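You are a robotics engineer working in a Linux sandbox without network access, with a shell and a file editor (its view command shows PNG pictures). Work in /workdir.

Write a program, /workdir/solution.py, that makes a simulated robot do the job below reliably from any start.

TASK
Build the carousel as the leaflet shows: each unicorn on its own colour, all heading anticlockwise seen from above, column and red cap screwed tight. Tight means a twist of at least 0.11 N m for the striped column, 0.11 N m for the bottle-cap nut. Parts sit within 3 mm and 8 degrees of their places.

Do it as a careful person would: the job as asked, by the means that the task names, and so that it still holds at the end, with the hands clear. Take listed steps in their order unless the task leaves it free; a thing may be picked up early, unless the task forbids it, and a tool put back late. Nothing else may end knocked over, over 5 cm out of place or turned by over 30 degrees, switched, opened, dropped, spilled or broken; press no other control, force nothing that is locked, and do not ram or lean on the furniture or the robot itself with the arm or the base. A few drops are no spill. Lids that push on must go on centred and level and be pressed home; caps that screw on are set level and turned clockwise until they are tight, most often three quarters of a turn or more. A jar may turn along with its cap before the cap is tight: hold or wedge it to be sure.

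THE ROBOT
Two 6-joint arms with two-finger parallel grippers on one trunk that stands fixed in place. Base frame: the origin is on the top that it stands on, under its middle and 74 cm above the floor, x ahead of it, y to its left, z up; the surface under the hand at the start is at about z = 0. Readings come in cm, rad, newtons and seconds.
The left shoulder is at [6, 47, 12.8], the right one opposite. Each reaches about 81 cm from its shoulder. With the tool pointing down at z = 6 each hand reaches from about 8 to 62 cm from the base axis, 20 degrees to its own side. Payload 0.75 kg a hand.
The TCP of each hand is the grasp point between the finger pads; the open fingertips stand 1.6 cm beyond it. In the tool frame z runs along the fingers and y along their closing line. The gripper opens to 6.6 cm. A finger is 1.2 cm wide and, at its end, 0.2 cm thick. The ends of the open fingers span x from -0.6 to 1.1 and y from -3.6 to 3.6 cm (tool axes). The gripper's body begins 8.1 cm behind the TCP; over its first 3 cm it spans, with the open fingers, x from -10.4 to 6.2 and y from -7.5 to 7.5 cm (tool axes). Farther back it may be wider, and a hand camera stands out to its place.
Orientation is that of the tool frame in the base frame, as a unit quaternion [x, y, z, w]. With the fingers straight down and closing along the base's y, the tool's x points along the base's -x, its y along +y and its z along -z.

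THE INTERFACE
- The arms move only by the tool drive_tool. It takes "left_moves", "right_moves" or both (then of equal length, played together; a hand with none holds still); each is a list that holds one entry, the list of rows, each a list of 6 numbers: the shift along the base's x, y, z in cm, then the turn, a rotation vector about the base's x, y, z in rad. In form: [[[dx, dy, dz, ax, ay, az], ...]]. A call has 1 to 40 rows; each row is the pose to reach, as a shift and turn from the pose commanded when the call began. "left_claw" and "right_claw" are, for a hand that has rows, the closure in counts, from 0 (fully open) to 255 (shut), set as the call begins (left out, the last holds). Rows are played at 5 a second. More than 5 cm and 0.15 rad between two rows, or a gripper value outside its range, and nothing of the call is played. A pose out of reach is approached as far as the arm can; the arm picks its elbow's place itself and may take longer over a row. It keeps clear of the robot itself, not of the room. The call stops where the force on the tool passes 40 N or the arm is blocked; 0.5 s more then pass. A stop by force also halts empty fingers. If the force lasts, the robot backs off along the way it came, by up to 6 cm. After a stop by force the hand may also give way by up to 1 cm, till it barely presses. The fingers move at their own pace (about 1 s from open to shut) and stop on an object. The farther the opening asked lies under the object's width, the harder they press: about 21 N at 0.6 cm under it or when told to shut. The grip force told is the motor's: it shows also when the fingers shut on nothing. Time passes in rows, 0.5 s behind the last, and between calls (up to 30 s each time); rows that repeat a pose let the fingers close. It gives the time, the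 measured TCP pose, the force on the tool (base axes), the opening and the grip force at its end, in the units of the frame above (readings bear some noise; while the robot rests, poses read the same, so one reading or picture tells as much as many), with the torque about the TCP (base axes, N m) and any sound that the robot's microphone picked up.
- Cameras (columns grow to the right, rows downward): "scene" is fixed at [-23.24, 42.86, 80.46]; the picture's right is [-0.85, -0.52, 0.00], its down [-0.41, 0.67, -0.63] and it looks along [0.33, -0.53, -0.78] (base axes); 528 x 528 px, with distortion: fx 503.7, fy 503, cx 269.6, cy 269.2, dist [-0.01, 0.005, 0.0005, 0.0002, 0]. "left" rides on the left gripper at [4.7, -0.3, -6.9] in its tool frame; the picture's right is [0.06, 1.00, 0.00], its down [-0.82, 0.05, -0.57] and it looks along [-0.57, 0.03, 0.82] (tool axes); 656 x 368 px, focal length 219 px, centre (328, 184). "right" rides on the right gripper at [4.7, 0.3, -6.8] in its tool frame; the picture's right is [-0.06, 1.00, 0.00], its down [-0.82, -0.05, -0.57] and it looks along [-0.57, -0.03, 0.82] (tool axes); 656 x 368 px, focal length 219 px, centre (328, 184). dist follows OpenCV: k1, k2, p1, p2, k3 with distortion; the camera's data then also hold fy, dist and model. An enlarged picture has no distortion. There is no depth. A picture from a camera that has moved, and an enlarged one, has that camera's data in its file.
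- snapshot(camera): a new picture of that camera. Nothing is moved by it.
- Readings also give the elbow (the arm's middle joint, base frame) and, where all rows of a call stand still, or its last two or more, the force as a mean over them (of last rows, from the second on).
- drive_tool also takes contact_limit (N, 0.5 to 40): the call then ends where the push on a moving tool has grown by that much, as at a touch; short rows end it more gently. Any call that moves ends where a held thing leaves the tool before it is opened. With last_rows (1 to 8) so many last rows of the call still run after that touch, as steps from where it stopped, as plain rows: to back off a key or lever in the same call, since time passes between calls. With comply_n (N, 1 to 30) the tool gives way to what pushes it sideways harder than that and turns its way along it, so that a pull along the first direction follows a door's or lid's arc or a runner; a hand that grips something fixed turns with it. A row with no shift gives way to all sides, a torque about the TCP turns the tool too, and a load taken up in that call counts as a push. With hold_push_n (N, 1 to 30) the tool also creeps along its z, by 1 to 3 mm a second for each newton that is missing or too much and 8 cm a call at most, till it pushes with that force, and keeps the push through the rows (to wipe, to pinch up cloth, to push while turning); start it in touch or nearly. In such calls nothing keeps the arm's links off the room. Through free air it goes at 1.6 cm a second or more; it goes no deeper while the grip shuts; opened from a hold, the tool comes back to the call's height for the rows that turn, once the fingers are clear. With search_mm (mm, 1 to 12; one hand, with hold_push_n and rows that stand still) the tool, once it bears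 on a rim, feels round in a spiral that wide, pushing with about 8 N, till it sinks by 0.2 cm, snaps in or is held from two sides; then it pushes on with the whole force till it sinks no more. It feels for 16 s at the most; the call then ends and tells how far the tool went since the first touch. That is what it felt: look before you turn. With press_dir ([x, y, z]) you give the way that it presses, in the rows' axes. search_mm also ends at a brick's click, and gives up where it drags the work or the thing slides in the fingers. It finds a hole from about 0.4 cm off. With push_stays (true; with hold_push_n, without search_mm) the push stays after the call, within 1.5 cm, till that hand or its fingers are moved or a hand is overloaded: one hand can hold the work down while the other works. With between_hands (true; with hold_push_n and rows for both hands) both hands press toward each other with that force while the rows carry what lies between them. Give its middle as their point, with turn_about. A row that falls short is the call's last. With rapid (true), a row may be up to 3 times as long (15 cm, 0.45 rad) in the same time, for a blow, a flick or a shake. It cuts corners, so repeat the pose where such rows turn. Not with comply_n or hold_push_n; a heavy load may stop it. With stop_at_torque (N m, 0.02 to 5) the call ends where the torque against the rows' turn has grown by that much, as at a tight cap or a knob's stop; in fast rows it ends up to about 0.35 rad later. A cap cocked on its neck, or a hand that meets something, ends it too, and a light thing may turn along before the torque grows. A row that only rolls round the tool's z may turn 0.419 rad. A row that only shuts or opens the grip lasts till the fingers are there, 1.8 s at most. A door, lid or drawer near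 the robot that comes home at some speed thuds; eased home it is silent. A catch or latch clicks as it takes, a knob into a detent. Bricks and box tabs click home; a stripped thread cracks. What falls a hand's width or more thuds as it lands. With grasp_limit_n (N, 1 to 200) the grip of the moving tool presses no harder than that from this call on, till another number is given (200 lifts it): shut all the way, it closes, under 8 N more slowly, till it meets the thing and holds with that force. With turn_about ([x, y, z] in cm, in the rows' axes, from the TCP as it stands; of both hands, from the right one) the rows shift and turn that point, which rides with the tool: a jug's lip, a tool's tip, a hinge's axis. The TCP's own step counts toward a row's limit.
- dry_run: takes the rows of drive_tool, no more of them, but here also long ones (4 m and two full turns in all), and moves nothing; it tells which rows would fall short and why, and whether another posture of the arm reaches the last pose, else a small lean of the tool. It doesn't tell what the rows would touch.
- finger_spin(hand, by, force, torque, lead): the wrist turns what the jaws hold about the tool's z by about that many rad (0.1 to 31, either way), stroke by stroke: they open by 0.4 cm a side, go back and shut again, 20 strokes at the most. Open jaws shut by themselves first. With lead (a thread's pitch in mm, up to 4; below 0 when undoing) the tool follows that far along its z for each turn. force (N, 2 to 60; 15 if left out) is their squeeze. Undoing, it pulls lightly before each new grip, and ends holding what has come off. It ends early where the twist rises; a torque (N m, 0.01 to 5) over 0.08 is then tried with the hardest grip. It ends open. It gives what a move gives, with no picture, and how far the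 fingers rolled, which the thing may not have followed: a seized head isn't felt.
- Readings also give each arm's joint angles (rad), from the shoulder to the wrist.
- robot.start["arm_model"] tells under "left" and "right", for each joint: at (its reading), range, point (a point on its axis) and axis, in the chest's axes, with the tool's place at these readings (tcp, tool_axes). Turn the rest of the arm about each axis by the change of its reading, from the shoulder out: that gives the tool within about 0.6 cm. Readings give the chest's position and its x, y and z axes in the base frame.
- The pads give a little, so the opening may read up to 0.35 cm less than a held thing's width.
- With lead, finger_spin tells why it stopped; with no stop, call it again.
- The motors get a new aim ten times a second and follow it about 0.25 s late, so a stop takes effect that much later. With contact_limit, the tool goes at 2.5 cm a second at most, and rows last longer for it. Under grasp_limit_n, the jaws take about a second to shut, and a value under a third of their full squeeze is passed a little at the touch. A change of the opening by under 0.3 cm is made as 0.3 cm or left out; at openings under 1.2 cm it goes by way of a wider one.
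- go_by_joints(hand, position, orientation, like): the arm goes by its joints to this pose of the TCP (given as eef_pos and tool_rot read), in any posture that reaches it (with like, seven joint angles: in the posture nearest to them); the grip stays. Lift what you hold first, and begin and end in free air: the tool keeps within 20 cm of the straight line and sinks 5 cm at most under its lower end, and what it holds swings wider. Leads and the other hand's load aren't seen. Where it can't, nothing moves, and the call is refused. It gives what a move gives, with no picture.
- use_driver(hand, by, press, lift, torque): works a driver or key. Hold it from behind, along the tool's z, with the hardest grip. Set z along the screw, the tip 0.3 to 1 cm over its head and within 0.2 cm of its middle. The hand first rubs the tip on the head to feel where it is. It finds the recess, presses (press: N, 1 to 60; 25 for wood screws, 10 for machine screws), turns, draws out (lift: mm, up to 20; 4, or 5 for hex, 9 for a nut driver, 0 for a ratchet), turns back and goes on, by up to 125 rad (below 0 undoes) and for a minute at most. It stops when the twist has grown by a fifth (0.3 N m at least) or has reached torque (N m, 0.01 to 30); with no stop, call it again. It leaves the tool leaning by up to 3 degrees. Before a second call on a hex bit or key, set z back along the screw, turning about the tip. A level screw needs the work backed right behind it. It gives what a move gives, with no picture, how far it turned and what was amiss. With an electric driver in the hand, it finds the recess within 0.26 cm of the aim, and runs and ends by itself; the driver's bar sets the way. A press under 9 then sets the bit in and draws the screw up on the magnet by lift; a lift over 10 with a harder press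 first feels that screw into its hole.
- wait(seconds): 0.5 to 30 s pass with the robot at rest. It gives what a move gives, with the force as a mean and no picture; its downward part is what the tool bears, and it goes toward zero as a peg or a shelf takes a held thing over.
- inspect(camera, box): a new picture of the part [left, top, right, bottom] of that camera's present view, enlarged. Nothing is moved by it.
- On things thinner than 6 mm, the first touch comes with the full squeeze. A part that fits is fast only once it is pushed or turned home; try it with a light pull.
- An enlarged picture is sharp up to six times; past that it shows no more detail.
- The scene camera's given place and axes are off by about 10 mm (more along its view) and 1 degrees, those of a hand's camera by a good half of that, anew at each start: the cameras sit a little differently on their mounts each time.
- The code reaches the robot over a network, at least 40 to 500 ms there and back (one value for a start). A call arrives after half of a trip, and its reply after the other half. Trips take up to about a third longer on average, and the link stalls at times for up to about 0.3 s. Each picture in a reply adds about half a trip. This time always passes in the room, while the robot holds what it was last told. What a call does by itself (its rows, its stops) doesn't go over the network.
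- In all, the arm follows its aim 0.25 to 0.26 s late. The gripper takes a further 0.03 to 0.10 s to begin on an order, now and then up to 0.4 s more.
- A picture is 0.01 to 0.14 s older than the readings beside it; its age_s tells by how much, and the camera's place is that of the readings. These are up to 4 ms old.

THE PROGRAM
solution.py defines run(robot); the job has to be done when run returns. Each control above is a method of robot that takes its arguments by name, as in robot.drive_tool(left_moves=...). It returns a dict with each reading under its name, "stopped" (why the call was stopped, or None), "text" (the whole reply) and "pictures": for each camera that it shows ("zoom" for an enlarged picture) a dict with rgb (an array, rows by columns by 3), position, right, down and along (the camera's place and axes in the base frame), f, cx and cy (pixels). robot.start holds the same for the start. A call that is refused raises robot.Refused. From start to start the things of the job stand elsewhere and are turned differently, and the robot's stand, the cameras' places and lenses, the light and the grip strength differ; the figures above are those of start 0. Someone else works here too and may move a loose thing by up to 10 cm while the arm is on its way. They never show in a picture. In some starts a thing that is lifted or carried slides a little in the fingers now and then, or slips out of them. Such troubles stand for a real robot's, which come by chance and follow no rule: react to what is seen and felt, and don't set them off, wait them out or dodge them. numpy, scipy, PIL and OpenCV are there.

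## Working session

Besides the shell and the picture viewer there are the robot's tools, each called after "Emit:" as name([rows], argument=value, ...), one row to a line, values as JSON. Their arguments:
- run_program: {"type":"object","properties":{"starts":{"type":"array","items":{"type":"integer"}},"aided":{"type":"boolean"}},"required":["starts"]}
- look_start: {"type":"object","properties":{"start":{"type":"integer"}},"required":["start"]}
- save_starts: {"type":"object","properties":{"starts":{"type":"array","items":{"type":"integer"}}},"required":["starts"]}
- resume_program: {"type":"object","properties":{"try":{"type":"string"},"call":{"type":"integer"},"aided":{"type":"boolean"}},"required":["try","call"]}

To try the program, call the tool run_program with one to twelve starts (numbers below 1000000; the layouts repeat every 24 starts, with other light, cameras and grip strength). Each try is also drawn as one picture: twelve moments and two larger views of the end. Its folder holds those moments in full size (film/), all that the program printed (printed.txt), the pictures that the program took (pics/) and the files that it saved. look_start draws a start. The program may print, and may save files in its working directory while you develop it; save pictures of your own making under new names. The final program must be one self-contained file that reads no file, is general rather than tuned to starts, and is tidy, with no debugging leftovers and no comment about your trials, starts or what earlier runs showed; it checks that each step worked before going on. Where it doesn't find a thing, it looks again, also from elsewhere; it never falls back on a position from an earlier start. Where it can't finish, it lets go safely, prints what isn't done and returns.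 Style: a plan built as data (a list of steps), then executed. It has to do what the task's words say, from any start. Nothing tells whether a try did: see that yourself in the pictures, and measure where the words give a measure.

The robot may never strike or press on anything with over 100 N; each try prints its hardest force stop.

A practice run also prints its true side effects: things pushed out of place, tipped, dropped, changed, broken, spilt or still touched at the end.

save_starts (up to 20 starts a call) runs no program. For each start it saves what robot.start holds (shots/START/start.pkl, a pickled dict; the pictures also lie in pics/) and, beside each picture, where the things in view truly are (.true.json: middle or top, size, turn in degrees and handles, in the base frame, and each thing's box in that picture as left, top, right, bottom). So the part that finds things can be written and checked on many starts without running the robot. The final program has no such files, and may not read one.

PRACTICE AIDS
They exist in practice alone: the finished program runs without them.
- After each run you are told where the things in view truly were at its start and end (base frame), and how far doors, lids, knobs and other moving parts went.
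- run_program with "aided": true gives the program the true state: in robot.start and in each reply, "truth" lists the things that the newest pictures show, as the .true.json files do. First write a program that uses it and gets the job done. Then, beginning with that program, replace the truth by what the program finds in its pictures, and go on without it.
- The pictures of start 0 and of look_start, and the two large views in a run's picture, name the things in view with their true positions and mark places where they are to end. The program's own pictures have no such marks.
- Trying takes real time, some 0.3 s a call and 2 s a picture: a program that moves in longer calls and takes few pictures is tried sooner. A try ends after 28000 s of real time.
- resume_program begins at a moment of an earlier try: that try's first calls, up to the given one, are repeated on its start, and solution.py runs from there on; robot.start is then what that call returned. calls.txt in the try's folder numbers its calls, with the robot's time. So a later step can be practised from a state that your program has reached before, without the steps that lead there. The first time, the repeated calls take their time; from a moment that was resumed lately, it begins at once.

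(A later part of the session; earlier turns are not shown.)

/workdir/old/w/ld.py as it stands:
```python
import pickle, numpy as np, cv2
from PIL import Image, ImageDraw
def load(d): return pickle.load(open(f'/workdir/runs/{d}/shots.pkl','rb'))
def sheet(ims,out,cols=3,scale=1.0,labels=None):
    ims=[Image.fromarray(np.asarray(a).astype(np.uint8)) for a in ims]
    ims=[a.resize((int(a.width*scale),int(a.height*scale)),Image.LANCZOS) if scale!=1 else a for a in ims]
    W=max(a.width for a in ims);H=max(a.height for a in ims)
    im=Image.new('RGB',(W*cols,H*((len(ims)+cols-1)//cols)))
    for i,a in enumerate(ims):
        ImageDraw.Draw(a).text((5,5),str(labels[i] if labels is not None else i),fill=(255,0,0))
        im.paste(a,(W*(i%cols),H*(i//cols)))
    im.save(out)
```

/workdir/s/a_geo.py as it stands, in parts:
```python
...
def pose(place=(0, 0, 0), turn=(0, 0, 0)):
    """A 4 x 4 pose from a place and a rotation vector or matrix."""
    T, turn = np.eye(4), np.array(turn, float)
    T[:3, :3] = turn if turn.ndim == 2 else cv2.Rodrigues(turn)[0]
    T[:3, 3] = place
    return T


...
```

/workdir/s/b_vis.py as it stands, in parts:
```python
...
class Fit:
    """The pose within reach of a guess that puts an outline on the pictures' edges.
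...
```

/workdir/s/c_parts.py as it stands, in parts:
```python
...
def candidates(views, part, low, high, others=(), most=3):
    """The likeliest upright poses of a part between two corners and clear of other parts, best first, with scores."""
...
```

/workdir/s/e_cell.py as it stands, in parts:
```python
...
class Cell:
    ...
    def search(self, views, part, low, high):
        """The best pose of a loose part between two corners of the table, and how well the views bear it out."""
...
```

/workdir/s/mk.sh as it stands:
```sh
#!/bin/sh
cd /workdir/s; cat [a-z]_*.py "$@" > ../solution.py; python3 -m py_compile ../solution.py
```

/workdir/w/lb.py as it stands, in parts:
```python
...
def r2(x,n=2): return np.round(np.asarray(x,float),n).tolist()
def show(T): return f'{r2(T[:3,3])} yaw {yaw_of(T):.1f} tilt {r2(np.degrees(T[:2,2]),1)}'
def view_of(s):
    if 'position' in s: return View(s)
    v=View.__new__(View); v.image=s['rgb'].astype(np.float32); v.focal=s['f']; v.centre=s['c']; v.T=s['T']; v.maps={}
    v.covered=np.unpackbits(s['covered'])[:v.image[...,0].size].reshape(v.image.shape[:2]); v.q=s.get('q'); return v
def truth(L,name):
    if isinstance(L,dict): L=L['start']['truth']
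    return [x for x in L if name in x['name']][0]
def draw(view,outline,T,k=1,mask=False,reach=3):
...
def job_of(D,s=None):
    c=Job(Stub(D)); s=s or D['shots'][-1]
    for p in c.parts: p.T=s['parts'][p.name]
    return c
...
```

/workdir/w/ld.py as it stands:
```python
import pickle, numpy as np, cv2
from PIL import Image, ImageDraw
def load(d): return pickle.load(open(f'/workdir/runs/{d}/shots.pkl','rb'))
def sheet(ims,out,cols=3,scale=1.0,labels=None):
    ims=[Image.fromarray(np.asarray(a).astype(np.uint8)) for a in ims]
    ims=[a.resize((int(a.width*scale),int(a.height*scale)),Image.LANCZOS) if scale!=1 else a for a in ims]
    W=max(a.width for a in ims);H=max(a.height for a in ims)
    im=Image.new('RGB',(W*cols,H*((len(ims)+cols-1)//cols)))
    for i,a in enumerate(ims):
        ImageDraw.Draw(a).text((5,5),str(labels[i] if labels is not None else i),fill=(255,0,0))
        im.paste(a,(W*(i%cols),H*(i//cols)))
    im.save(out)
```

View /workdir/w/a.png

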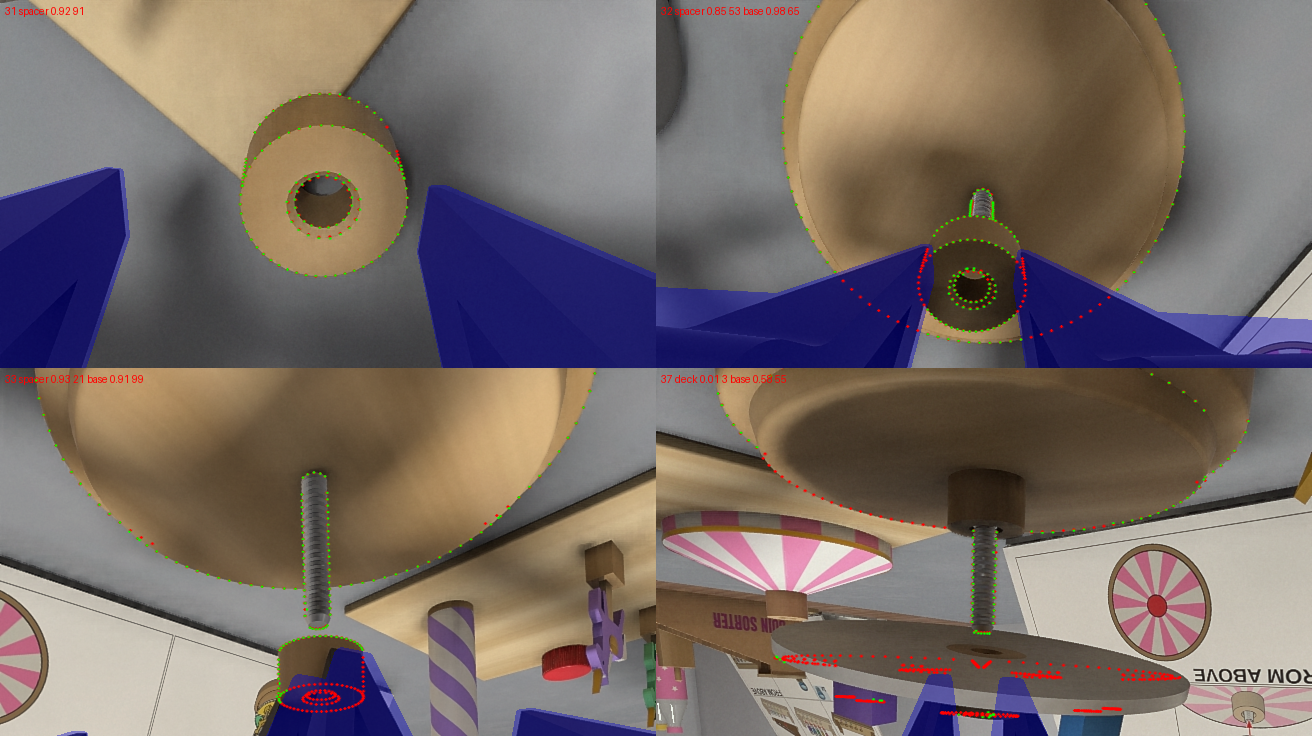

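```bash
cd /workdir/w; cat > t.py <<'EOF'
exec(open('lb.py').read())
D=load('012_start13')
for i in (35,36,37):
    s=D['shots'][i]; print(i,r2(s['T'][:3,3]),truth(s['truth'],'carousel deck'),show(s['parts']['deck']))
D=load('012_start5')
S=[s for s in D['shots'] if s['tag']=='views_of']
print([(s['side'],r2(s['T'][:3,3],0)) for s in S])
c=job_of(D); V=[view_of(s) for s in S if s['side']=='left']
print([(round(a,2),show(b)) for a,b in candidates(V,c.column,(-8,4,.5),(40,44,.5))], c.search(V,c.column,(-8,4),(40,44)))
c.column.T=pose((21.9,15.2,.6)); ims=[]
for v in V:
    f=Fit([v],c.column.outline,c.column.T,(.5,c.column.slack),.7); print(f.share,f.support,show(f.T)); ims.append(draw(v,c.column.outline,f.T,1,True))
sheet(ims[:6],'a.png',2)
EOF
python3 t.py
```

```text
35 [-0.63, -32.59, 15.84] {'name': 'carousel deck', 'centre': [0.9, -29.6, 1.6], 'size': [13.8, 13.9, 2.0], 'yaw': -78.0, 'tilt': 0, 'foot_top_z': [0.6, 2.6]} [1.27, -29.51, 0.4] yaw -168.2 tilt [1.9, -0.1]
36 [-1.03, -32.86, 12.54] {'name': 'carousel deck', 'centre': [0.9, -29.6, 1.6], 'size': [13.8, 13.9, 2.0], 'yaw': -78.0, 'tilt': 0, 'foot_top_z': [0.6, 2.6]} [1.39, -29.67, 0.81] yaw -168.5 tilt [-0.3, 0.1]
37 [2.22, 16.15, 9.53] {'name': 'carousel deck', 'centre': [17.3, -0.7, 9.3], 'size': [13.8, 13.9, 2.0], 'yaw': -28.0, 'tilt': 12, 'foot_top_z': [6.3, 12.2]} [18.01, -0.94, 8.53] yaw -119.8 tilt [-0.2, -0.0]
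[('left', [12.0, 34.0, 34.0]), ('left', [26.0, 27.0, 32.0]), ('left', [12.0, 17.0, 34.0]), ('left', [2.0, 25.0, 32.0]), ('right', [12.0, -34.0, 34.0]), ('right', [26.0, -27.0, 31.0]), ('right', [12.0, -17.0, 34.0]), ('right', [2.0, -25.0, 32.0]), ('left', [31.0, 25.0, 22.0]), ('left', [16.0, 27.0, 23.0]), ('left', [8.0, 14.0, 23.0])]
[(np.float64(0.89), '[21.23, 15.51, 0.5] yaw 0.0 tilt [0.0, 0.0]'), (np.float64(0.62), '[13.26, 16.4, 0.5] yaw 0.0 tilt [0.0, 0.0]'), (np.float64(0.13), '[7.06, 16.4, 0.5] yaw 0.0 tilt [0.0, 0.0]')] (np.float64(0.38566334299301525), np.float64(0.8874851341560289), array([[ 9.99374162e-01,  3.06052606e-04, -3.53721640e-02,
         2.17834102e+01],
       [ 2.93233925e-04,  9.99856535e-01,  1.69358908e-02,
         1.51151729e+01],
       [ 3.53722726e-02, -1.69356640e-02,  9.99230697e-01,
         1.14672900e-01],
       [ 0.00000000e+00,  0.00000000e+00,  0.00000000e+00,
         1.00000000e+00]]))
0.5924759871831442 48.22711017639324 [21.72, 15.13, 0.57] yaw -0.0 tilt [0.7, 0.7]
0.45964646502321216 52.00948873660503 [21.88, 15.18, 0.37] yaw 0.0 tilt [0.0, 0.5]
0.42195666847182484 41.56196955931208 [21.6, 15.13, 0.65] yaw -0.0 tilt [-0.4, -0.5]
0.5154373571467222 47.70003867690663 [21.68, 15.09, 0.53] yaw -0.0 tilt [0.4, 0.8]
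0.2742638015437219 35.207066379487514 [22.0, 15.46, 0.52] yaw -0.0 tilt [0.7, 0.0]
0.37392050707387364 44.5106427370885 [21.71, 15.2, 0.62] yaw 0.0 tilt [-0.1, 0.1]
0.4285106821933823 46.87814338548803 [21.81, 15.17, 0.55] yaw -0.0 tilt [-0.1, -0.2]
```

```bash
cd /workdir; ls; wc -l s/*.py w/*.py; cat mk.sh; cat s/a_geo.py s/b_vis.py
```

```text
__pycache__
old
pics
runs
s
shots
solution.py
start0
w
    99 s/a_geo.py
   229 s/b_vis.py
   288 s/c_parts.py
   263 s/d_arm.py
    77 s/dev.py
   202 s/e_cell.py
    61 s/exp1.py
    23 s/exp2.py
    14 s/exp3.py
    29 s/exp4.py
   170 s/f_job.py
    24 w/c1.py
    45 w/c2.py
    37 w/c3.py
    42 w/c4.py
    42 w/cal.py
    26 w/fake.py
    16 w/lay.py
    51 w/lb.py
    12 w/ld.py
    95 w/lib0.py
    14 w/mont.py
    90 w/shapes.py
    13 w/t.py
    19 w/t1.py
    17 w/t10.py
    25 w/t11.py
    26 w/t12.py
     4 w/t13.py
    28 w/t2.py
    13 w/t3.py
    21 w/t4.py
    22 w/t5.py
     8 w/t6.py
    30 w/t7.py
     7 w/t8.py
    24 w/t9.py
   164 w/vis.py
  2370 total
"""Builds the unicorn carousel: spacer, deck, column, five unicorns, canopy and cap. Lengths are in cm."""
import copy
from functools import lru_cache

import cv2
import numpy as np
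from scipy.optimize import least_squares
from scipy.spatial import cKDTree
from scipy.spatial.transform import Rotation


class Trouble(Exception):
    """A step did not go as it should."""


# ---------------------------------------------------------------- geometry

UP = np.array([0., 0., 1.])


def norm(v):
    return np.linalg.norm(v, axis=-1)


def unit(v):
    v = np.asarray(v, float)
    return v / np.maximum(norm(v), 1e-9)[..., None]


def ramp(x, a, b):
    return np.clip((x - a) / (b - a), 0, 1)


def wrap(angle):
    return (angle + np.pi) % (2 * np.pi) - np.pi


def pose(place=(0, 0, 0), turn=(0, 0, 0)):
    """A 4 x 4 pose from a place and a rotation vector or matrix."""
    T, turn = np.eye(4), np.array(turn, float)
    T[:3, :3] = turn if turn.ndim == 2 else cv2.Rodrigues(turn)[0]
    T[:3, 3] = place
    return T


def inv(T):
    return pose(-T[:3, 3] @ T[:3, :3], T[:3, :3].T)


def moved(T, X):
    return np.asarray(X, float) @ T[:3, :3].T + T[:3, 3]


def rotvec(T):
    return Rotation.from_matrix(T[:3, :3]).as_rotvec()


def gap_to(A, B):
    """The shift and the turn that lead from pose A to pose B."""
    return np.r_[B[:3, 3] - A[:3, 3], rotvec(B @ inv(A))]


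def shifted(T, by):
    return pose(by) @ T


def raised(T, height):
    return shifted(T, height * UP)


def between(A, B, share):
    gap = gap_to(A, B) * share
    return pose(A[:3, 3] + gap[:3], pose(turn=gap[3:])[:3, :3] @ A[:3, :3])


def yawed(degrees, place=(0, 0, 0)):
    return pose(place, np.radians(degrees) * UP)


def yaw_of(T):
    return np.degrees(np.arctan2(T[1, 0] - T[0, 1], T[0, 0] + T[1, 1]))


def tilt_of(T):
    return np.degrees(np.arccos(np.clip(T[2, 2], -1, 1)))


def hand_pose(place, yaw, pitch=0):
    """Fingers down, the camera looking toward yaw, and the fingertips swung that way by pitch (degrees)."""
    return yawed(yaw, place) @ pose(turn=(0, np.radians(180 - pitch), 0))


def ring(n, start=0, end=2 * np.pi):
    a = start + (end - start) * (np.arange(n) + .5) / n
    return np.c_[np.cos(a), np.sin(a), 0 * a]


def bearing(degrees):
    return yawed(degrees)[:3, 0]


# ---------------------------------------------------------------- pictures

# Middle and half width of the hue (degrees), least and most saturation there, and its fall for each degree more.
PAINTS = {'wood': (39, 15, .26, .56, .014), 'yellow': (54, 12, .47, 1, .014), 'gold': (36, 3, .7, 1, 0),
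          'green': (132, 22, .24, 1, 0), 'blue': (202, 14, .26, 1, 0), 'purple': (285, 23, .21, 1, 0),
          'pink': (337, 17, .2, .56, 0), 'red': (3, 9, .56, 1, 0)}


def likeness(rgb, paints):
    """How well colours fit any of the named paints, from 0 to 1. A leading '!' asks for none of them."""
    if paints == 'any':
        return np.ones(rgb.shape[:-1], np.float32)
    hsv = cv2.cvtColor(np.ascontiguousarray(rgb, np.float32).reshape(-1, 1, 3), cv2.COLOR_RGB2HSV)
    h, s, v = np.moveaxis(hsv.reshape(rgb.shape), -1, 0)
    best = np.zeros_like(h)
    for name in paints.lstrip('!').split():
        if name == 'grey':
            match = ramp(s, .32, .18)
        elif name == 'white':
            match = ramp(s, .32, .18) * ramp(v, 50, 80)
        elif name == 'lit':
            match = ramp(v, 55, 75)
        elif name == 'black':
            match = ramp(v, 135, 95) * ramp(s * v, 45, 25)
        else:
            hue, half, least, most, fall = PAINTS[name]
            off = (h - hue + 180) % 360 - 180
            match = (ramp(np.abs(off), half + 5, half) * ramp(v, 12, 28)
                     * ramp(s + fall * off, least - .08, least + .02) * ramp(s + fall * off, most + .1, most))
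        best = np.maximum(best, match)
    return 1 - best if paints[0] == '!' else best


class View:
    """A picture, its camera's pose, and a mask of what is covered in it."""

    def __init__(self, picture):
        self.image = picture['rgb'].astype(np.float32)
        self.focal, self.centre = picture['f'], np.array([picture['cx'], picture['cy']]) - .5
        axes = Rotation.from_matrix(np.c_[picture['right'], picture['down'], picture['along']])
        self.T = pose(picture['position'], axes.as_matrix())
        self.covered = np.zeros(self.image.shape[:2], np.uint8)
        self.maps = {}

    def moved(self, T):
        other = copy.copy(self)
        other.T, other.covered = T @ self.T, self.covered.copy()
        return other

    def halved(self):
        if 'half' not in self.maps:
            self.maps['half'] = cv2.pyrDown(self.image), {}
        other = copy.copy(self)
        (other.image, other.maps), other.covered = self.maps['half'], self.covered[::2, ::2]
        other.focal, other.centre = self.focal / 2, self.centre / 2
        return other

    def eye(self, T):
        """The camera's place in the frame T."""
        return moved(inv(T), self.T[:3, 3])

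    def project(self, X):
        d = moved(inv(self.T), X)
        return self.centre + self.focal * d[..., :2] / np.maximum(d[..., 2:], .02)

    def cover(self, points):
        """Masks the convex body that these points span."""
        points = points[moved(inv(self.T), points)[:, 2] > .3]
        if len(points) > 2:
            hull = cv2.convexHull(np.round(self.project(points)).clip(-30000, 30000).astype(np.int32))
            cv2.fillConvexPoly(self.covered, hull, 1)
            cv2.polylines(self.covered, [hull], True, 1, 5)

    def pixels(self, uv):
        height, width = self.covered.shape
        return (uv[..., 1] + .5).clip(0, height - 1).astype(int), (uv[..., 0] + .5).clip(0, width - 1).astype(int)

    def sees(self, uv, margin=2):
        inside = (uv > margin) & (uv < np.array(self.covered.shape[::-1]) - 1 - margin)
        return inside[..., 0] & inside[..., 1] & (self.covered[self.pixels(uv)] == 0)

    def sample(self, uv):
        return cv2.remap(self.image, uv.astype(np.float32), None, cv2.INTER_CUBIC,
                         borderMode=cv2.BORDER_REPLICATE).clip(0, 255)

    def paint(self, paints, spread=0):
        """The likeness of each pixel to these paints, at its best within so many pixels."""
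        if (paints, spread) not in self.maps:
            if spread:
                found = cv2.dilate(cv2.blur(self.paint(paints), (2, 2)), np.ones((2 * spread + 1,) * 2, np.uint8))
            elif paints[0] == '!':
                found = 1 - self.paint(paints[1:])
            elif paints == 'hole':
                value = cv2.GaussianBlur(self.image.max(2), (0, 0), .6)
                around = cv2.morphologyEx(value, cv2.MORPH_CLOSE, np.ones((int(self.focal / 9) | 1,) * 2, np.uint8))
                found = ramp(value / (around + 1), .8, .5)
            else:
                found = likeness(self.image, paints)
            self.maps[paints, spread] = found
        return self.maps[paints, spread]


class Edge:
    """Points of an outline, the step from each to the next, the way out of it, and the paints on its two sides."""

    def __init__(self, X, along, out, inside='any', outside='any', shown=True, weight=1., darker=0):
        self.X, self.along, self.out = X, np.broadcast_to(along, X.shape), np.broadcast_to(out, X.shape)
        self.kind = inside, outside, weight, darker
        self.shown = np.ones(len(X), bool) & shown

    def moved(self, T):
        return Edge(moved(T, self.X), self.along @ T[:3, :3].T, self.out @ T[:3, :3].T, *self.kind[:2], self.shown, *self.kind[2:])

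    def facing(self, eye, sign=1, least=0.):
        self.shown &= sign * (unit(eye - self.X) * self.out).sum(1) > least
        return self


def merged(edges):
    """The shown points of these edges, as one edge of each kind."""
    return [Edge(*(np.concatenate([getattr(edge, name)[edge.shown] for edge in edges if edge.kind == kind])
                   for name in ('X', 'along', 'out')), *kind[:2], True, *kind[2:])
            for kind in dict.fromkeys(edge.kind for edge in edges)]


def circle(radius, z, n, *paints, arc=(0, 2 * np.pi), **more):
    u = ring(n, *arc)
    return Edge(u * radius + z * UP, np.cross(UP, u) * radius * (arc[1] - arc[0]) / n, u, *paints, **more)


def line(a, b, n, out, *paints, **more):
    a, b = np.asarray(a, float), np.asarray(b, float)
    return Edge(a + np.outer((np.arange(n) + .5) / n, b - a), (b - a) / n, np.asarray(out, float), *paints, **more)


def flanks(radius, low, high, eye, n, *paints, **more):
    """The two sides of an upright cylinder, as the eye sees them."""
    distance = max(norm(eye[:2]), 1e-6)
    spread = np.arccos(min(radius / distance, 1))
    ways = [bearing(np.degrees(np.arctan2(eye[1], eye[0]) + sign * spread)) for sign in (-1, 1)]
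    return [line(u * radius + low * UP, u * radius + high * UP, n, u, *paints, shown=distance > 1.3 * radius, **more)
            for u in ways]


def rounded_rim(radius, z, rounding, eye, n, *paints, **more):
    """The upper rim of a cylinder with a rounded edge, where it is a silhouette."""
    u = ring(n)
    core = u * (radius - rounding) + (z - rounding) * UP
    outward, upward = ((eye - core) * u).sum(1), eye[2] - core[:, 2]
    slope = np.arctan2(upward, outward) - np.arccos(np.minimum(rounding / np.hypot(outward, upward), 1))
    normal = u * np.cos(slope)[:, None] + np.outer(np.sin(slope), UP)
    return Edge(core + rounding * normal, np.cross(UP, u) * radius * 2 * np.pi / n, normal, *paints,
                shown=(slope > 0) & (slope < np.pi / 2), **more)


def find_edges(view, edges, T, reach):
    """Seeks the picture's edge across each outline point, up to reach pixels away.

    Gives the points, their finds, normals and weights, and the weight of all that was sought."""
    across = np.arange(-int(reach) - 4, int(reach) + 4.1, .5)
    found, sought = [(np.zeros((0, 3)), np.zeros((0, 2)), np.zeros((0, 2)), np.zeros(0))], 0.
    for edge in merged(edges):
        inside, outside, weight, darker = edge.kind
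        uv = view.project(moved(T, edge.X))
        use = view.sees(uv, 3)
        if not use.any():
            continue
        X, uv = edge.X[use], uv[use]
        tangent = view.project(moved(T, X + .1 * edge.along[use])) - uv
        weight, tangent = weight * np.minimum(norm(tangent) / .3, 1), unit(tangent)
        normal = tangent[:, ::-1] * [1, -1]
        normal[((view.project(moved(T, X + .01 * edge.out[use])) - uv) * normal).sum(1) < 0] *= -1
        spots = uv[:, None] + across[:, None] * normal[:, None]
        profile = sum(view.sample(spots + k * tangent[:, None]) for k in (-1, 0, 1)) / 3
        change = np.roll(profile, -2, 1) - np.roll(profile, 2, 1)
        light = change.mean(2)
        strength = np.sqrt(light ** 2 + 2 * ((change - light[..., None]) ** 2).sum(2))
        score = np.sqrt(ramp(strength / (profile.mean(2) + 30), .03, .25))
        score *= np.roll(likeness(profile, inside), 4, 1) * np.roll(likeness(profile, outside), -4, 1)
        score *= (strength >= np.roll(strength, 1, 1)) & (strength >= np.roll(strength, -1, 1))
        score *= (darker * light >= 0) & (np.abs(across) <= reach) & view.sees(spots)
        row, best = np.arange(len(X)), np.argmax(score * np.exp(-.7 * (across / reach) ** 2), 1).clip(1, len(across) - 2)
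        before, peak, after = (strength[row, best + k] for k in (-1, 0, 1))
        offset = across[best] + np.clip(.25 * (before - after) / np.minimum(before - 2 * peak + after, -1e-3), -.25, .25)
        good = score[row, best] > .2
        sought += weight.sum()
        found.append((X[good], (uv + offset[:, None] * normal)[good], normal[good], (weight * score[row, best])[good]))
    return [np.concatenate(column) for column in zip(*found)], sought


class Fit:
    """The pose within reach of a guess that puts an outline on the pictures' edges.

    slack is the spread of the guess along and about its own axes (cm, rad). share tells how much of the visible
    outline lies on edges, and support how much outline that is."""

    def __init__(self, views, outline, guess, slack, reach=.6):
        prior = np.diag(1 / np.r_[np.broadcast_to(slack[0], 3), np.broadcast_to(slack[1], 3)] ** 2)
        T, rounds_left = guess, 2
        while rounds_left:
            finds = []
            for view in views:
                pixels = reach * view.focal / norm(view.eye(T))
                while pixels > 9:
                    view, pixels = view.halved(), pixels / 2
                finds.append((view, max(pixels, 2.5), *find_edges(view, outline(view.eye(T)), T, max(pixels, 2.5))))
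            for turn in range(4):
                off = inv(guess) @ T
                H, b, self.support = prior.copy(), -prior @ np.r_[off[:3, 3], rotvec(off)], 0.
                for view, pixels, (X, uv, normal, weight), _ in finds:
                    seen, scale = inv(view.T) @ T, max(.5, pixels / (1 + 1.3 * turn))
                    d = moved(seen, X)
                    miss = ((uv - view.project(moved(T, X))) * normal).sum(1)
                    G = np.c_[normal, -(normal * d[:, :2]).sum(1) / d[:, 2]] * (view.focal / d[:, 2:]) @ seen[:3, :3]
                    J = np.c_[G, np.cross(X, G)]
                    w = weight / (1 + (miss / scale) ** 2) ** 2 / (2 * scale) ** 2
                    H += J.T @ (J * w[:, None])
                    b += J.T @ (w * miss)
                    self.support += weight[np.abs(miss) < 1.2].sum()
                step = np.linalg.solve(H, b)
                T = T @ pose(step[:3], step[3:])
            rounds_left -= all(reach * view.focal / norm(view.eye(T)) < 4 for view in views)
            reach *= .6
        self.T, self.spread = T, np.sqrt(np.diag(np.linalg.inv(H)))
        self.sought = sum(find[3] for find in finds)
        self.share = self.support / max(self.sought, 1)
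        self.merit = self.support * self.sharecat: mk.sh: No such file or directory
```

```bash
cd /workdir; cat s/c_parts.py
```

```text
# ---------------------------------------------------------------- the parts
# Each has its origin in the middle of its underside. level is where that lies in the finished carousel.

COLOURS = ['pink', 'yellow', 'green', 'blue', 'purple']  # the deck's fields, anticlockwise
STUD = .39
SLOT_RADIUS, SLOT_TOP = 5.45, 1.62


def rings(n, *sizes):
    return np.concatenate([ring(n) * radius + z * UP for radius, z in sizes])


def stud_outline(low, top, eye):
    end = circle(.29, top, 16, '!wood').facing(eye, -1, .2)
    return flanks(STUD, low + .3, top - .2, eye, 20, '!wood') + [end]


def bore_outline(top):
    return [circle(.44, top - .11, 20, darker=1), circle(.56, top, 20, 'wood', 'wood', weight=.3)]


class Part:
    """A round part made of upright cylinders: radius, bottom, top, and the place of the axis if it is off the middle."""
    name, solids, level, turns, lean = '', [], 0., [0], .03
    width, hold, pitches = 0., (0, 0, 0), [0]  # between the pads; the pad's point that meets the axis, and how high

    def __init__(self):
        self.T = None
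        self.cylinders = [(solid + (0, 0))[:5] for solid in self.solids]
        self.skin = np.concatenate([ring(int(7 + 4 * r)) * r + [x, y, z] for r, low, high, x, y in self.cylinders
                                    for z in np.linspace(low, high, int((high - low) / (1 + r / 2)) + 2)])

    @property
    def size(self):
        return np.ptp(self.skin, axis=0).max()

    @property
    def slack(self):
        """How far off a guess of its turn may be, about each of its axes."""
        return np.array([self.lean, self.lean, .3 if len(self.turns) > 1 else .001])

    @property
    def place(self):
        return self.T[:3, 3]

    def frame(self, margin=1.):
        """Points around the part, for a picture to take in."""
        return moved(self.T, self.skin + margin * np.sign(self.skin - self.skin.mean(0)))

    def grasps(self):
        """Tool poses, in the part's frame, for taking it."""
        x, z, height = self.hold
        return [hand_pose(height * UP, yaw, pitch) @ pose((-x, 0, -z)) for pitch in self.pitches for yaw in range(0, 360, 15)]

    def distance(self, X):
        """How far points lie outside the part."""
        sides = np.array([(norm(X[:, :2] - [x, y]) - r, np.maximum(low - X[:, 2], X[:, 2] - high))
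                          for r, low, high, x, y in self.cylinders])
        return (np.linalg.norm(sides.clip(0), axis=1) + sides.max(1).clip(None, 0)).min(0)

    def hides(self, X, eye, shrink=0.):
        """Whether the part stands between points and the eye."""
        way, hidden = eye - X, np.zeros(len(X), bool)
        rise = np.where(np.abs(way[:, 2]) < 1e-6, 1e-6, way[:, 2])
        for r, low, high, x, y in self.cylinders:
            enter, leave = np.sort([(low + shrink - X[:, 2]) / rise, (high - shrink - X[:, 2]) / rise], axis=0).clip(0, 1)
            off = X[:, :2] - [x, y]
            nearest = np.clip(-(off * way[:, :2]).sum(1) / (norm(way[:, :2]) ** 2 + 1e-9), enter, leave)
            hidden |= (leave > enter) & (norm(off + way[:, :2] * nearest[:, None]) < r - shrink)
        return hidden

    def outline(self, eye):
        edges = merged(self.edges(eye))
        hidden = self.hides(np.concatenate([edge.X for edge in edges]), eye, .12)
        for edge, gone in zip(edges, np.split(hidden, np.cumsum([len(edge.X) for edge in edges]))):
            edge.shown &= ~gone
        return edges


class Base(Part):
    name, solids = 'base', [(8, 0, 1.8), (7.7, 1.8, 2.2), (7.18, 2.2, 2.7), (6.9, 2.7, 3.03), (STUD + .15, 3.03, 7.6)]
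    spots = [(rings(6, (3, 3), (6, 3)), 'wood', 1), (rings(16, (7.4, 2.2)), 'wood', 1), (rings(20, (9.2, 1.5)), '!wood', .85)]

    def edges(self, eye):
        upper = rounded_rim(7.18, 3.03, .44, eye, 90, 'wood', '!wood')
        behind = upper.X + (upper.X - eye) * ((upper.X[:, 2] - 2.1) / (eye[2] - upper.X[:, 2]))[:, None]
        upper.shown &= norm(behind[:, :2]) > 8
        return [rounded_rim(8, 2.2, .445, eye, 90, 'wood', '!wood'), upper,
                circle(7.18, 2.2, 70, 'wood', 'wood', weight=.3).facing(eye, 1, .3),
                circle(STUD, 3.03, 12, '!wood', 'wood', weight=.5).facing(eye)] + stud_outline(3.03, 7.6, eye)

    def outline(self, eye):
        edges = self.edges(eye)
        for edge in edges[:3]:
            edge.shown &= ~self.hides(edge.X, eye, .12)
        return edges


class Spacer(Part):
    name, solids, level, lean = 'spacer', [(1.3, 0, 1.4)], 3.03, .3
    width, hold, pitches = 2.6, (.35, 1, .95), [0, 15, 30]
    spots = [(rings(6, (.2, 1.25)), 'hole', .9), (rings(10, (.95, 1.4)), 'wood', 1), (rings(10, (.95, 1.4)), '!hole', .9)]

    def edges(self, eye):
        return [circle(1.3, 1.4, 50, 'wood'), circle(1.3, 0, 50, 'wood', weight=.4).facing(eye, 1, .1),
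                *flanks(1.3, .1, 1.3, eye, 8, 'wood'), *bore_outline(1.4)]


class Deck(Part):
    name, level, turns = 'deck', 4.43, range(0, 360, 15)
    width, hold, pitches = 2.77, (.35, 1, 1.45), [0, 15]
    solids = [(6.9, 0, .46), (1.385, .46, 2)] + [(.95, .46, SLOT_TOP, *(SLOT_RADIUS * bearing(72 * k)[:2])) for k in range(5)]
    spots = [(np.array([r * bearing(72 * k + a) + .46 * UP for r in (2.8, 5.9) for a in (-22, 22)]), colour, 1)
             for k, colour in enumerate(COLOURS)]

    @staticmethod
    def slot(colour):
        """Where the unicorn of that colour stands on the deck."""
        return yawed(72 * COLOURS.index(colour)) @ yawed(90, (SLOT_RADIUS, 0, .46))

    def edges(self, eye):
        edges = [circle(6.9, .46, 70, 'white', '!white', weight=.3).facing(eye, -1), circle(1.385, 2, 40, 'wood'),
                 *bore_outline(2)]
        half = np.pi / 5 - .037
        for k, colour in enumerate(COLOURS):
            middle = 2 * np.pi * k / 5
            edges.append(circle(6.694, .46, 20, colour, '!' + colour, arc=(middle - .93 * half, middle + .93 * half)))
            for sign in (-1, 1):
                u = bearing(np.degrees(middle + sign * half))
                edges.append(line(2 * u + .46 * UP, 6.5 * u + .46 * UP, 14, sign * np.cross(UP, u), colour, '!' + colour))
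                u, v = bearing(72 * k), bearing(72 * k + 90)
                mouth = u * SLOT_RADIUS + SLOT_TOP * UP
                for out, along, n in ((.2 * u, .38 * v, 8), (.468 * v, .12 * u, 3)):
                    edges.append(line(mouth + sign * out - along, mouth + sign * out + along, n, sign * unit(out),
                                      'any', colour, darker=1))
        return edges


class Column(Part):
    name, solids, level = 'column', [(1.1, 0, 9), (STUD, 9, 12.4)], 6.43
    width, hold = 2.2, (0, 0, 8)
    side = np.outer(np.linspace(.5, 6.5, 13), UP)
    spots = [(side, 'purple', .6), (side, '!purple', .3), (rings(8, (.85, 9)), 'wood', .9),
             (rings(10, (2.2, 9)), '!purple', .85)]

    def edges(self, eye):
        return [circle(1.1, 9, 40, 'wood'), circle(1.1, 0, 40, weight=.5).facing(eye, 1, .05),
                *flanks(1.1, .3, 8.7, eye, 40, 'purple white'), *stud_outline(9, 12.4, eye)]


class Canopy(Part):
    name, level = 'canopy', 13.
    width, hold, pitches = 2.7, (.35, 1, 4.15), [15, 25]
    solids = [(7.2, 0, .96), (5.2, .96, 1.7), (3.2, 1.7, 2.5), (1.348, 2.5, 4.8)]
    roof = np.r_[rings(17, (3.5, 2.4)), rings(23, (6.3, 1.3))]
    spots = [(roof, 'pink', .6), (roof, '!pink', .35), (roof, 'pink white', 1), (rings(6, (.95, 4.8)), 'wood', .9),
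             (rings(14, (8.3, .5)), '!pink', 1)]

    def edges(self, eye):
        return [circle(7.2, .96, 120, 'pink white', '!pink'), circle(1.348, 4.8, 40, 'wood'),
                circle(1.348, 3.19, 30, 'wood', 'pink white', weight=.5).facing(eye),
                *flanks(1.348, 3.4, 4.7, eye, 6, 'wood', '!wood'), *bore_outline(4.8)]


class Cap(Part):
    name, solids, level, lean = 'cap', [(1.5, 0, 1.4)], 17.8, .3
    width, hold, pitches = 3, (.3, 1, .95), [0, 15, 30]
    spots = [(rings(4, (.4, 1.4), (1.1, 1.4)), 'red', 1), (rings(10, (2.6, .7)), '!red', .9)]

    def edges(self, eye):
        return [rounded_rim(1.47, 1.4, .1, eye, 50, 'red', '!red'), circle(1.5, 0, 50, 'red', '!red').facing(eye),
                *flanks(1.5, .1, 1.2, eye, 8, 'red', '!red')]


class Unicorn(Part):
    """A flat figure on a stick, heading along its x."""
    turns, width = range(0, 360, 15), .36
    # Runs of its rim: paint, half the thickness, corners (x, z).
    rim = [('wood', .16, [(-.45, 3.3), (-.45, .12), (-.33, 0), (.33, 0), (.45, .12)]),
           ('coat', .18, [(.45, 3.3), (.71, 2.29), (.89, 2.2), (1.08, 2.29), (1.05, 3.31), (1.45, 3.17), (1.4, 2.41),
                          (1.58, 2.29), (1.78, 2.39), (1.88, 3.49), (1.42, 3.82), (1.49, 4.14), (1.43, 4.83), (1.6, 5.13),
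                          (2.2, 4.94), (2.41, 5.1), (2.39, 5.45)]),
           ('gold', .13, [(1.73, 5.98), (2.05, 7.08)]),
           ('coat', .18, [(1.49, 6.08), (1.15, 6.09), (.94, 6.53)]),
           ('white', .15, [(.93, 6.18), (.72, 6.05)]),
           ('coat', .18, [(-.02, 4.88), (-1.15, 4.85)]),
           ('white', .15, [(-1.41, 4.69), (-2.18, 4.59), (-2.39, 4.32), (-2.27, 3.32), (-2.14, 3.34), (-1.86, 4.08)]),
           ('coat', .18, [(-1.68, 4.16), (-1.65, 3.87), (-1.57, 3.65), (-2.14, 2.36), (-2.01, 2.18), (-1.77, 2.22),
                          (-1.02, 3.31)])]
    solids = [(.45, 0, 3.3), (.8, 2.2, 4.8, -1.6, 0), (.8, 3.3, 5.5), (.8, 2.2, 7.1, 1.6, 0)]

    def __init__(self, colour):
        super().__init__()
        self.colour, self.name = colour, f'{colour} unicorn'
        self.corners = np.array([(x, 0, z) for _, _, run in self.rim for x, z in run])
        self.sides = [(colour if paint == 'coat' else paint, half) for paint, half, run in self.rim for _ in run]
        self.skin = np.concatenate([self.corners + [0, y, 0] for y in (-.2, .2)])
        figure = np.ones((500, 500), np.uint8)
        cv2.fillPoly(figure, [np.round(self.corners[:, ::2] * 40 + [250, 100]).astype(np.int32)], 0)
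        self.outside = (cv2.distanceTransform(figure, cv2.DIST_L2, 5) - cv2.distanceTransform(1 - figure, cv2.DIST_L2, 5)) / 40
        body = [(-1.3, 4.2), (-.9, 3.7), (0, 3.6), (.9, 3.8), (1, 4.5), (1.2, 5.3), (1.9, 5.4), (-1.8, 2.6), (1.6, 2.9)]
        self.spots = [(np.array([(x, 0, z) for x, z in body]), colour, 1),
                      (np.array([(x, y, 6) for x in (-1.5, 0) for y in (-1.3, 1.3)] + [(-3.4, 0, 4), (3.4, 0, 4)]),
                       '!' + colour, .7),
                      (np.array([(1.7, 0, 6.2), (1.85, 0, 6.6)]), 'gold', .8)]

    def grasps(self):
        return [hand_pose((0, 0, 4.1), yaw, pitch) @ pose((-.35, 0, -.8)) for yaw in (0, 180) for pitch in (-30, 25, 35)]

    def off_rim(self, X):
        cell = X[..., ::2] * 40 + [250, 100]
        within = cell.clip(0, 499)
        return self.outside[within[..., 1].astype(int), within[..., 0].astype(int)] + norm(cell - within) / 40

    def distance(self, X):
        return np.hypot(self.off_rim(X).clip(0), (np.abs(X[:, 1]) - .2).clip(0))

    def hides(self, X, eye, shrink=0.):
        way = unit(eye - X)
        drift = np.where(np.abs(way[:, 1]) < 1e-4, 1e-4, way[:, 1])
        half = .2 - shrink / 1.6
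        enter, leave = np.sort([(-half - X[:, 1]) / drift, (half - X[:, 1]) / drift], axis=0).clip(0, norm(X) + 7)
        rays = X + way * np.linspace(enter, leave, 24)[..., None]
        return (leave > enter) & (self.off_rim(rays) < .05 - shrink).any(0)

    def edges(self, eye):
        near = np.array([0, np.sign(eye[1]) or 1, 0])
        ends = np.roll(self.corners, -1, 0)
        outs = unit(np.cross([0, 1, 0], ends - self.corners))
        seen = ((eye - self.corners) * outs).sum(1) > 0
        edges = []
        for k, (a, b, out, (paint, half)) in enumerate(zip(self.corners, ends, outs, self.sides)):
            paints = (paint, 'any' if paint in ('wood', 'white') else '!' + paint)
            a, b, n = .95 * a + .05 * b, .05 * a + .95 * b, int(norm(b - a) / .12) + 2
            if seen[k]:
                edges.append(line(a - half * near, b - half * near, n, -near, *paints))
            if seen[k] != (abs(eye[1]) > half):
                edges.append(line(a + half * near, b + half * near, n, near if seen[k] else out, *paints))
            corner, before = self.corners[k], self.sides[k - 1][0]
            if seen[k] and seen[k - 1] and before != paint:
                edges.append(line(corner - .08 * near, corner + .08 * near, 3, unit(a - b), paint, before))
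        return edges


class Trunk(Part):
    name, solids = 'trunk', [(5.7, 0, 8), (3.3, 8, 56), (9, 0, 16, 4, 47), (9, 0, 16, 4, -47)]


# ---------------------------------------------------------------- finding parts

def paint_scores(views, part, places, turn):
    """How much the pictures look like the part at each of these places, from 0 to 1."""
    total, count = np.zeros(len(places)), np.zeros(len(places))
    for view in views:
        score, shown = np.ones(len(places)), []
        spread = int(round(.2 * view.focal / max(view.T[2, 3], 12)))
        for points, paint, expected in part.spots:
            uv, wanted = view.project(places[:, None] + moved(turn, points)), paint[0] != '!'
            sees, match = view.sees(uv), view.paint(paint, spread * wanted)[view.pixels(uv)]
            score *= np.minimum((match * sees).sum(1) / np.maximum(sees.sum(1), 1) / expected, 1.05)
            shown.append(sees.mean(1))
        weight = (np.min(shown, axis=0) > .3) * np.mean(shown, axis=0) ** 2
        total += score * weight
        count += weight
    return total / (count + .4)


def candidates(views, part, low, high, others=(), most=3):
    """The likeliest upright poses of a part between two corners and clear of other parts, best first, with scores."""
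    step = np.clip(part.size / 14, .3, 1.)
    places = np.stack(np.meshgrid(*[np.arange(a, b + .01, step) for a, b in zip(low, high)]), -1).reshape(-1, 3)
    points, paint, _ = part.spots[0]
    if part.size < 13:
        middle = places + points.mean(0) * UP
        places = places[sum(view.paint(paint, 6)[view.pixels(view.project(middle))] for view in views) > .3]
    for other in others:
        places = places[other.distance(moved(inv(other.T), places + .3 * UP)) > .8]
    if not len(places):
        return []
    scores = np.array([paint_scores(views, part, places, yawed(turn)) for turn in part.turns])
    found = []
    while len(found) < most and scores.max() > .08:
        turn, k = np.unravel_index(scores.argmax(), scores.shape)
        found.append((scores[turn, k], yawed(part.turns[turn], places[k])))
        scores[:, norm(places - places[k]) < part.size / 2] = 0
    return found
```

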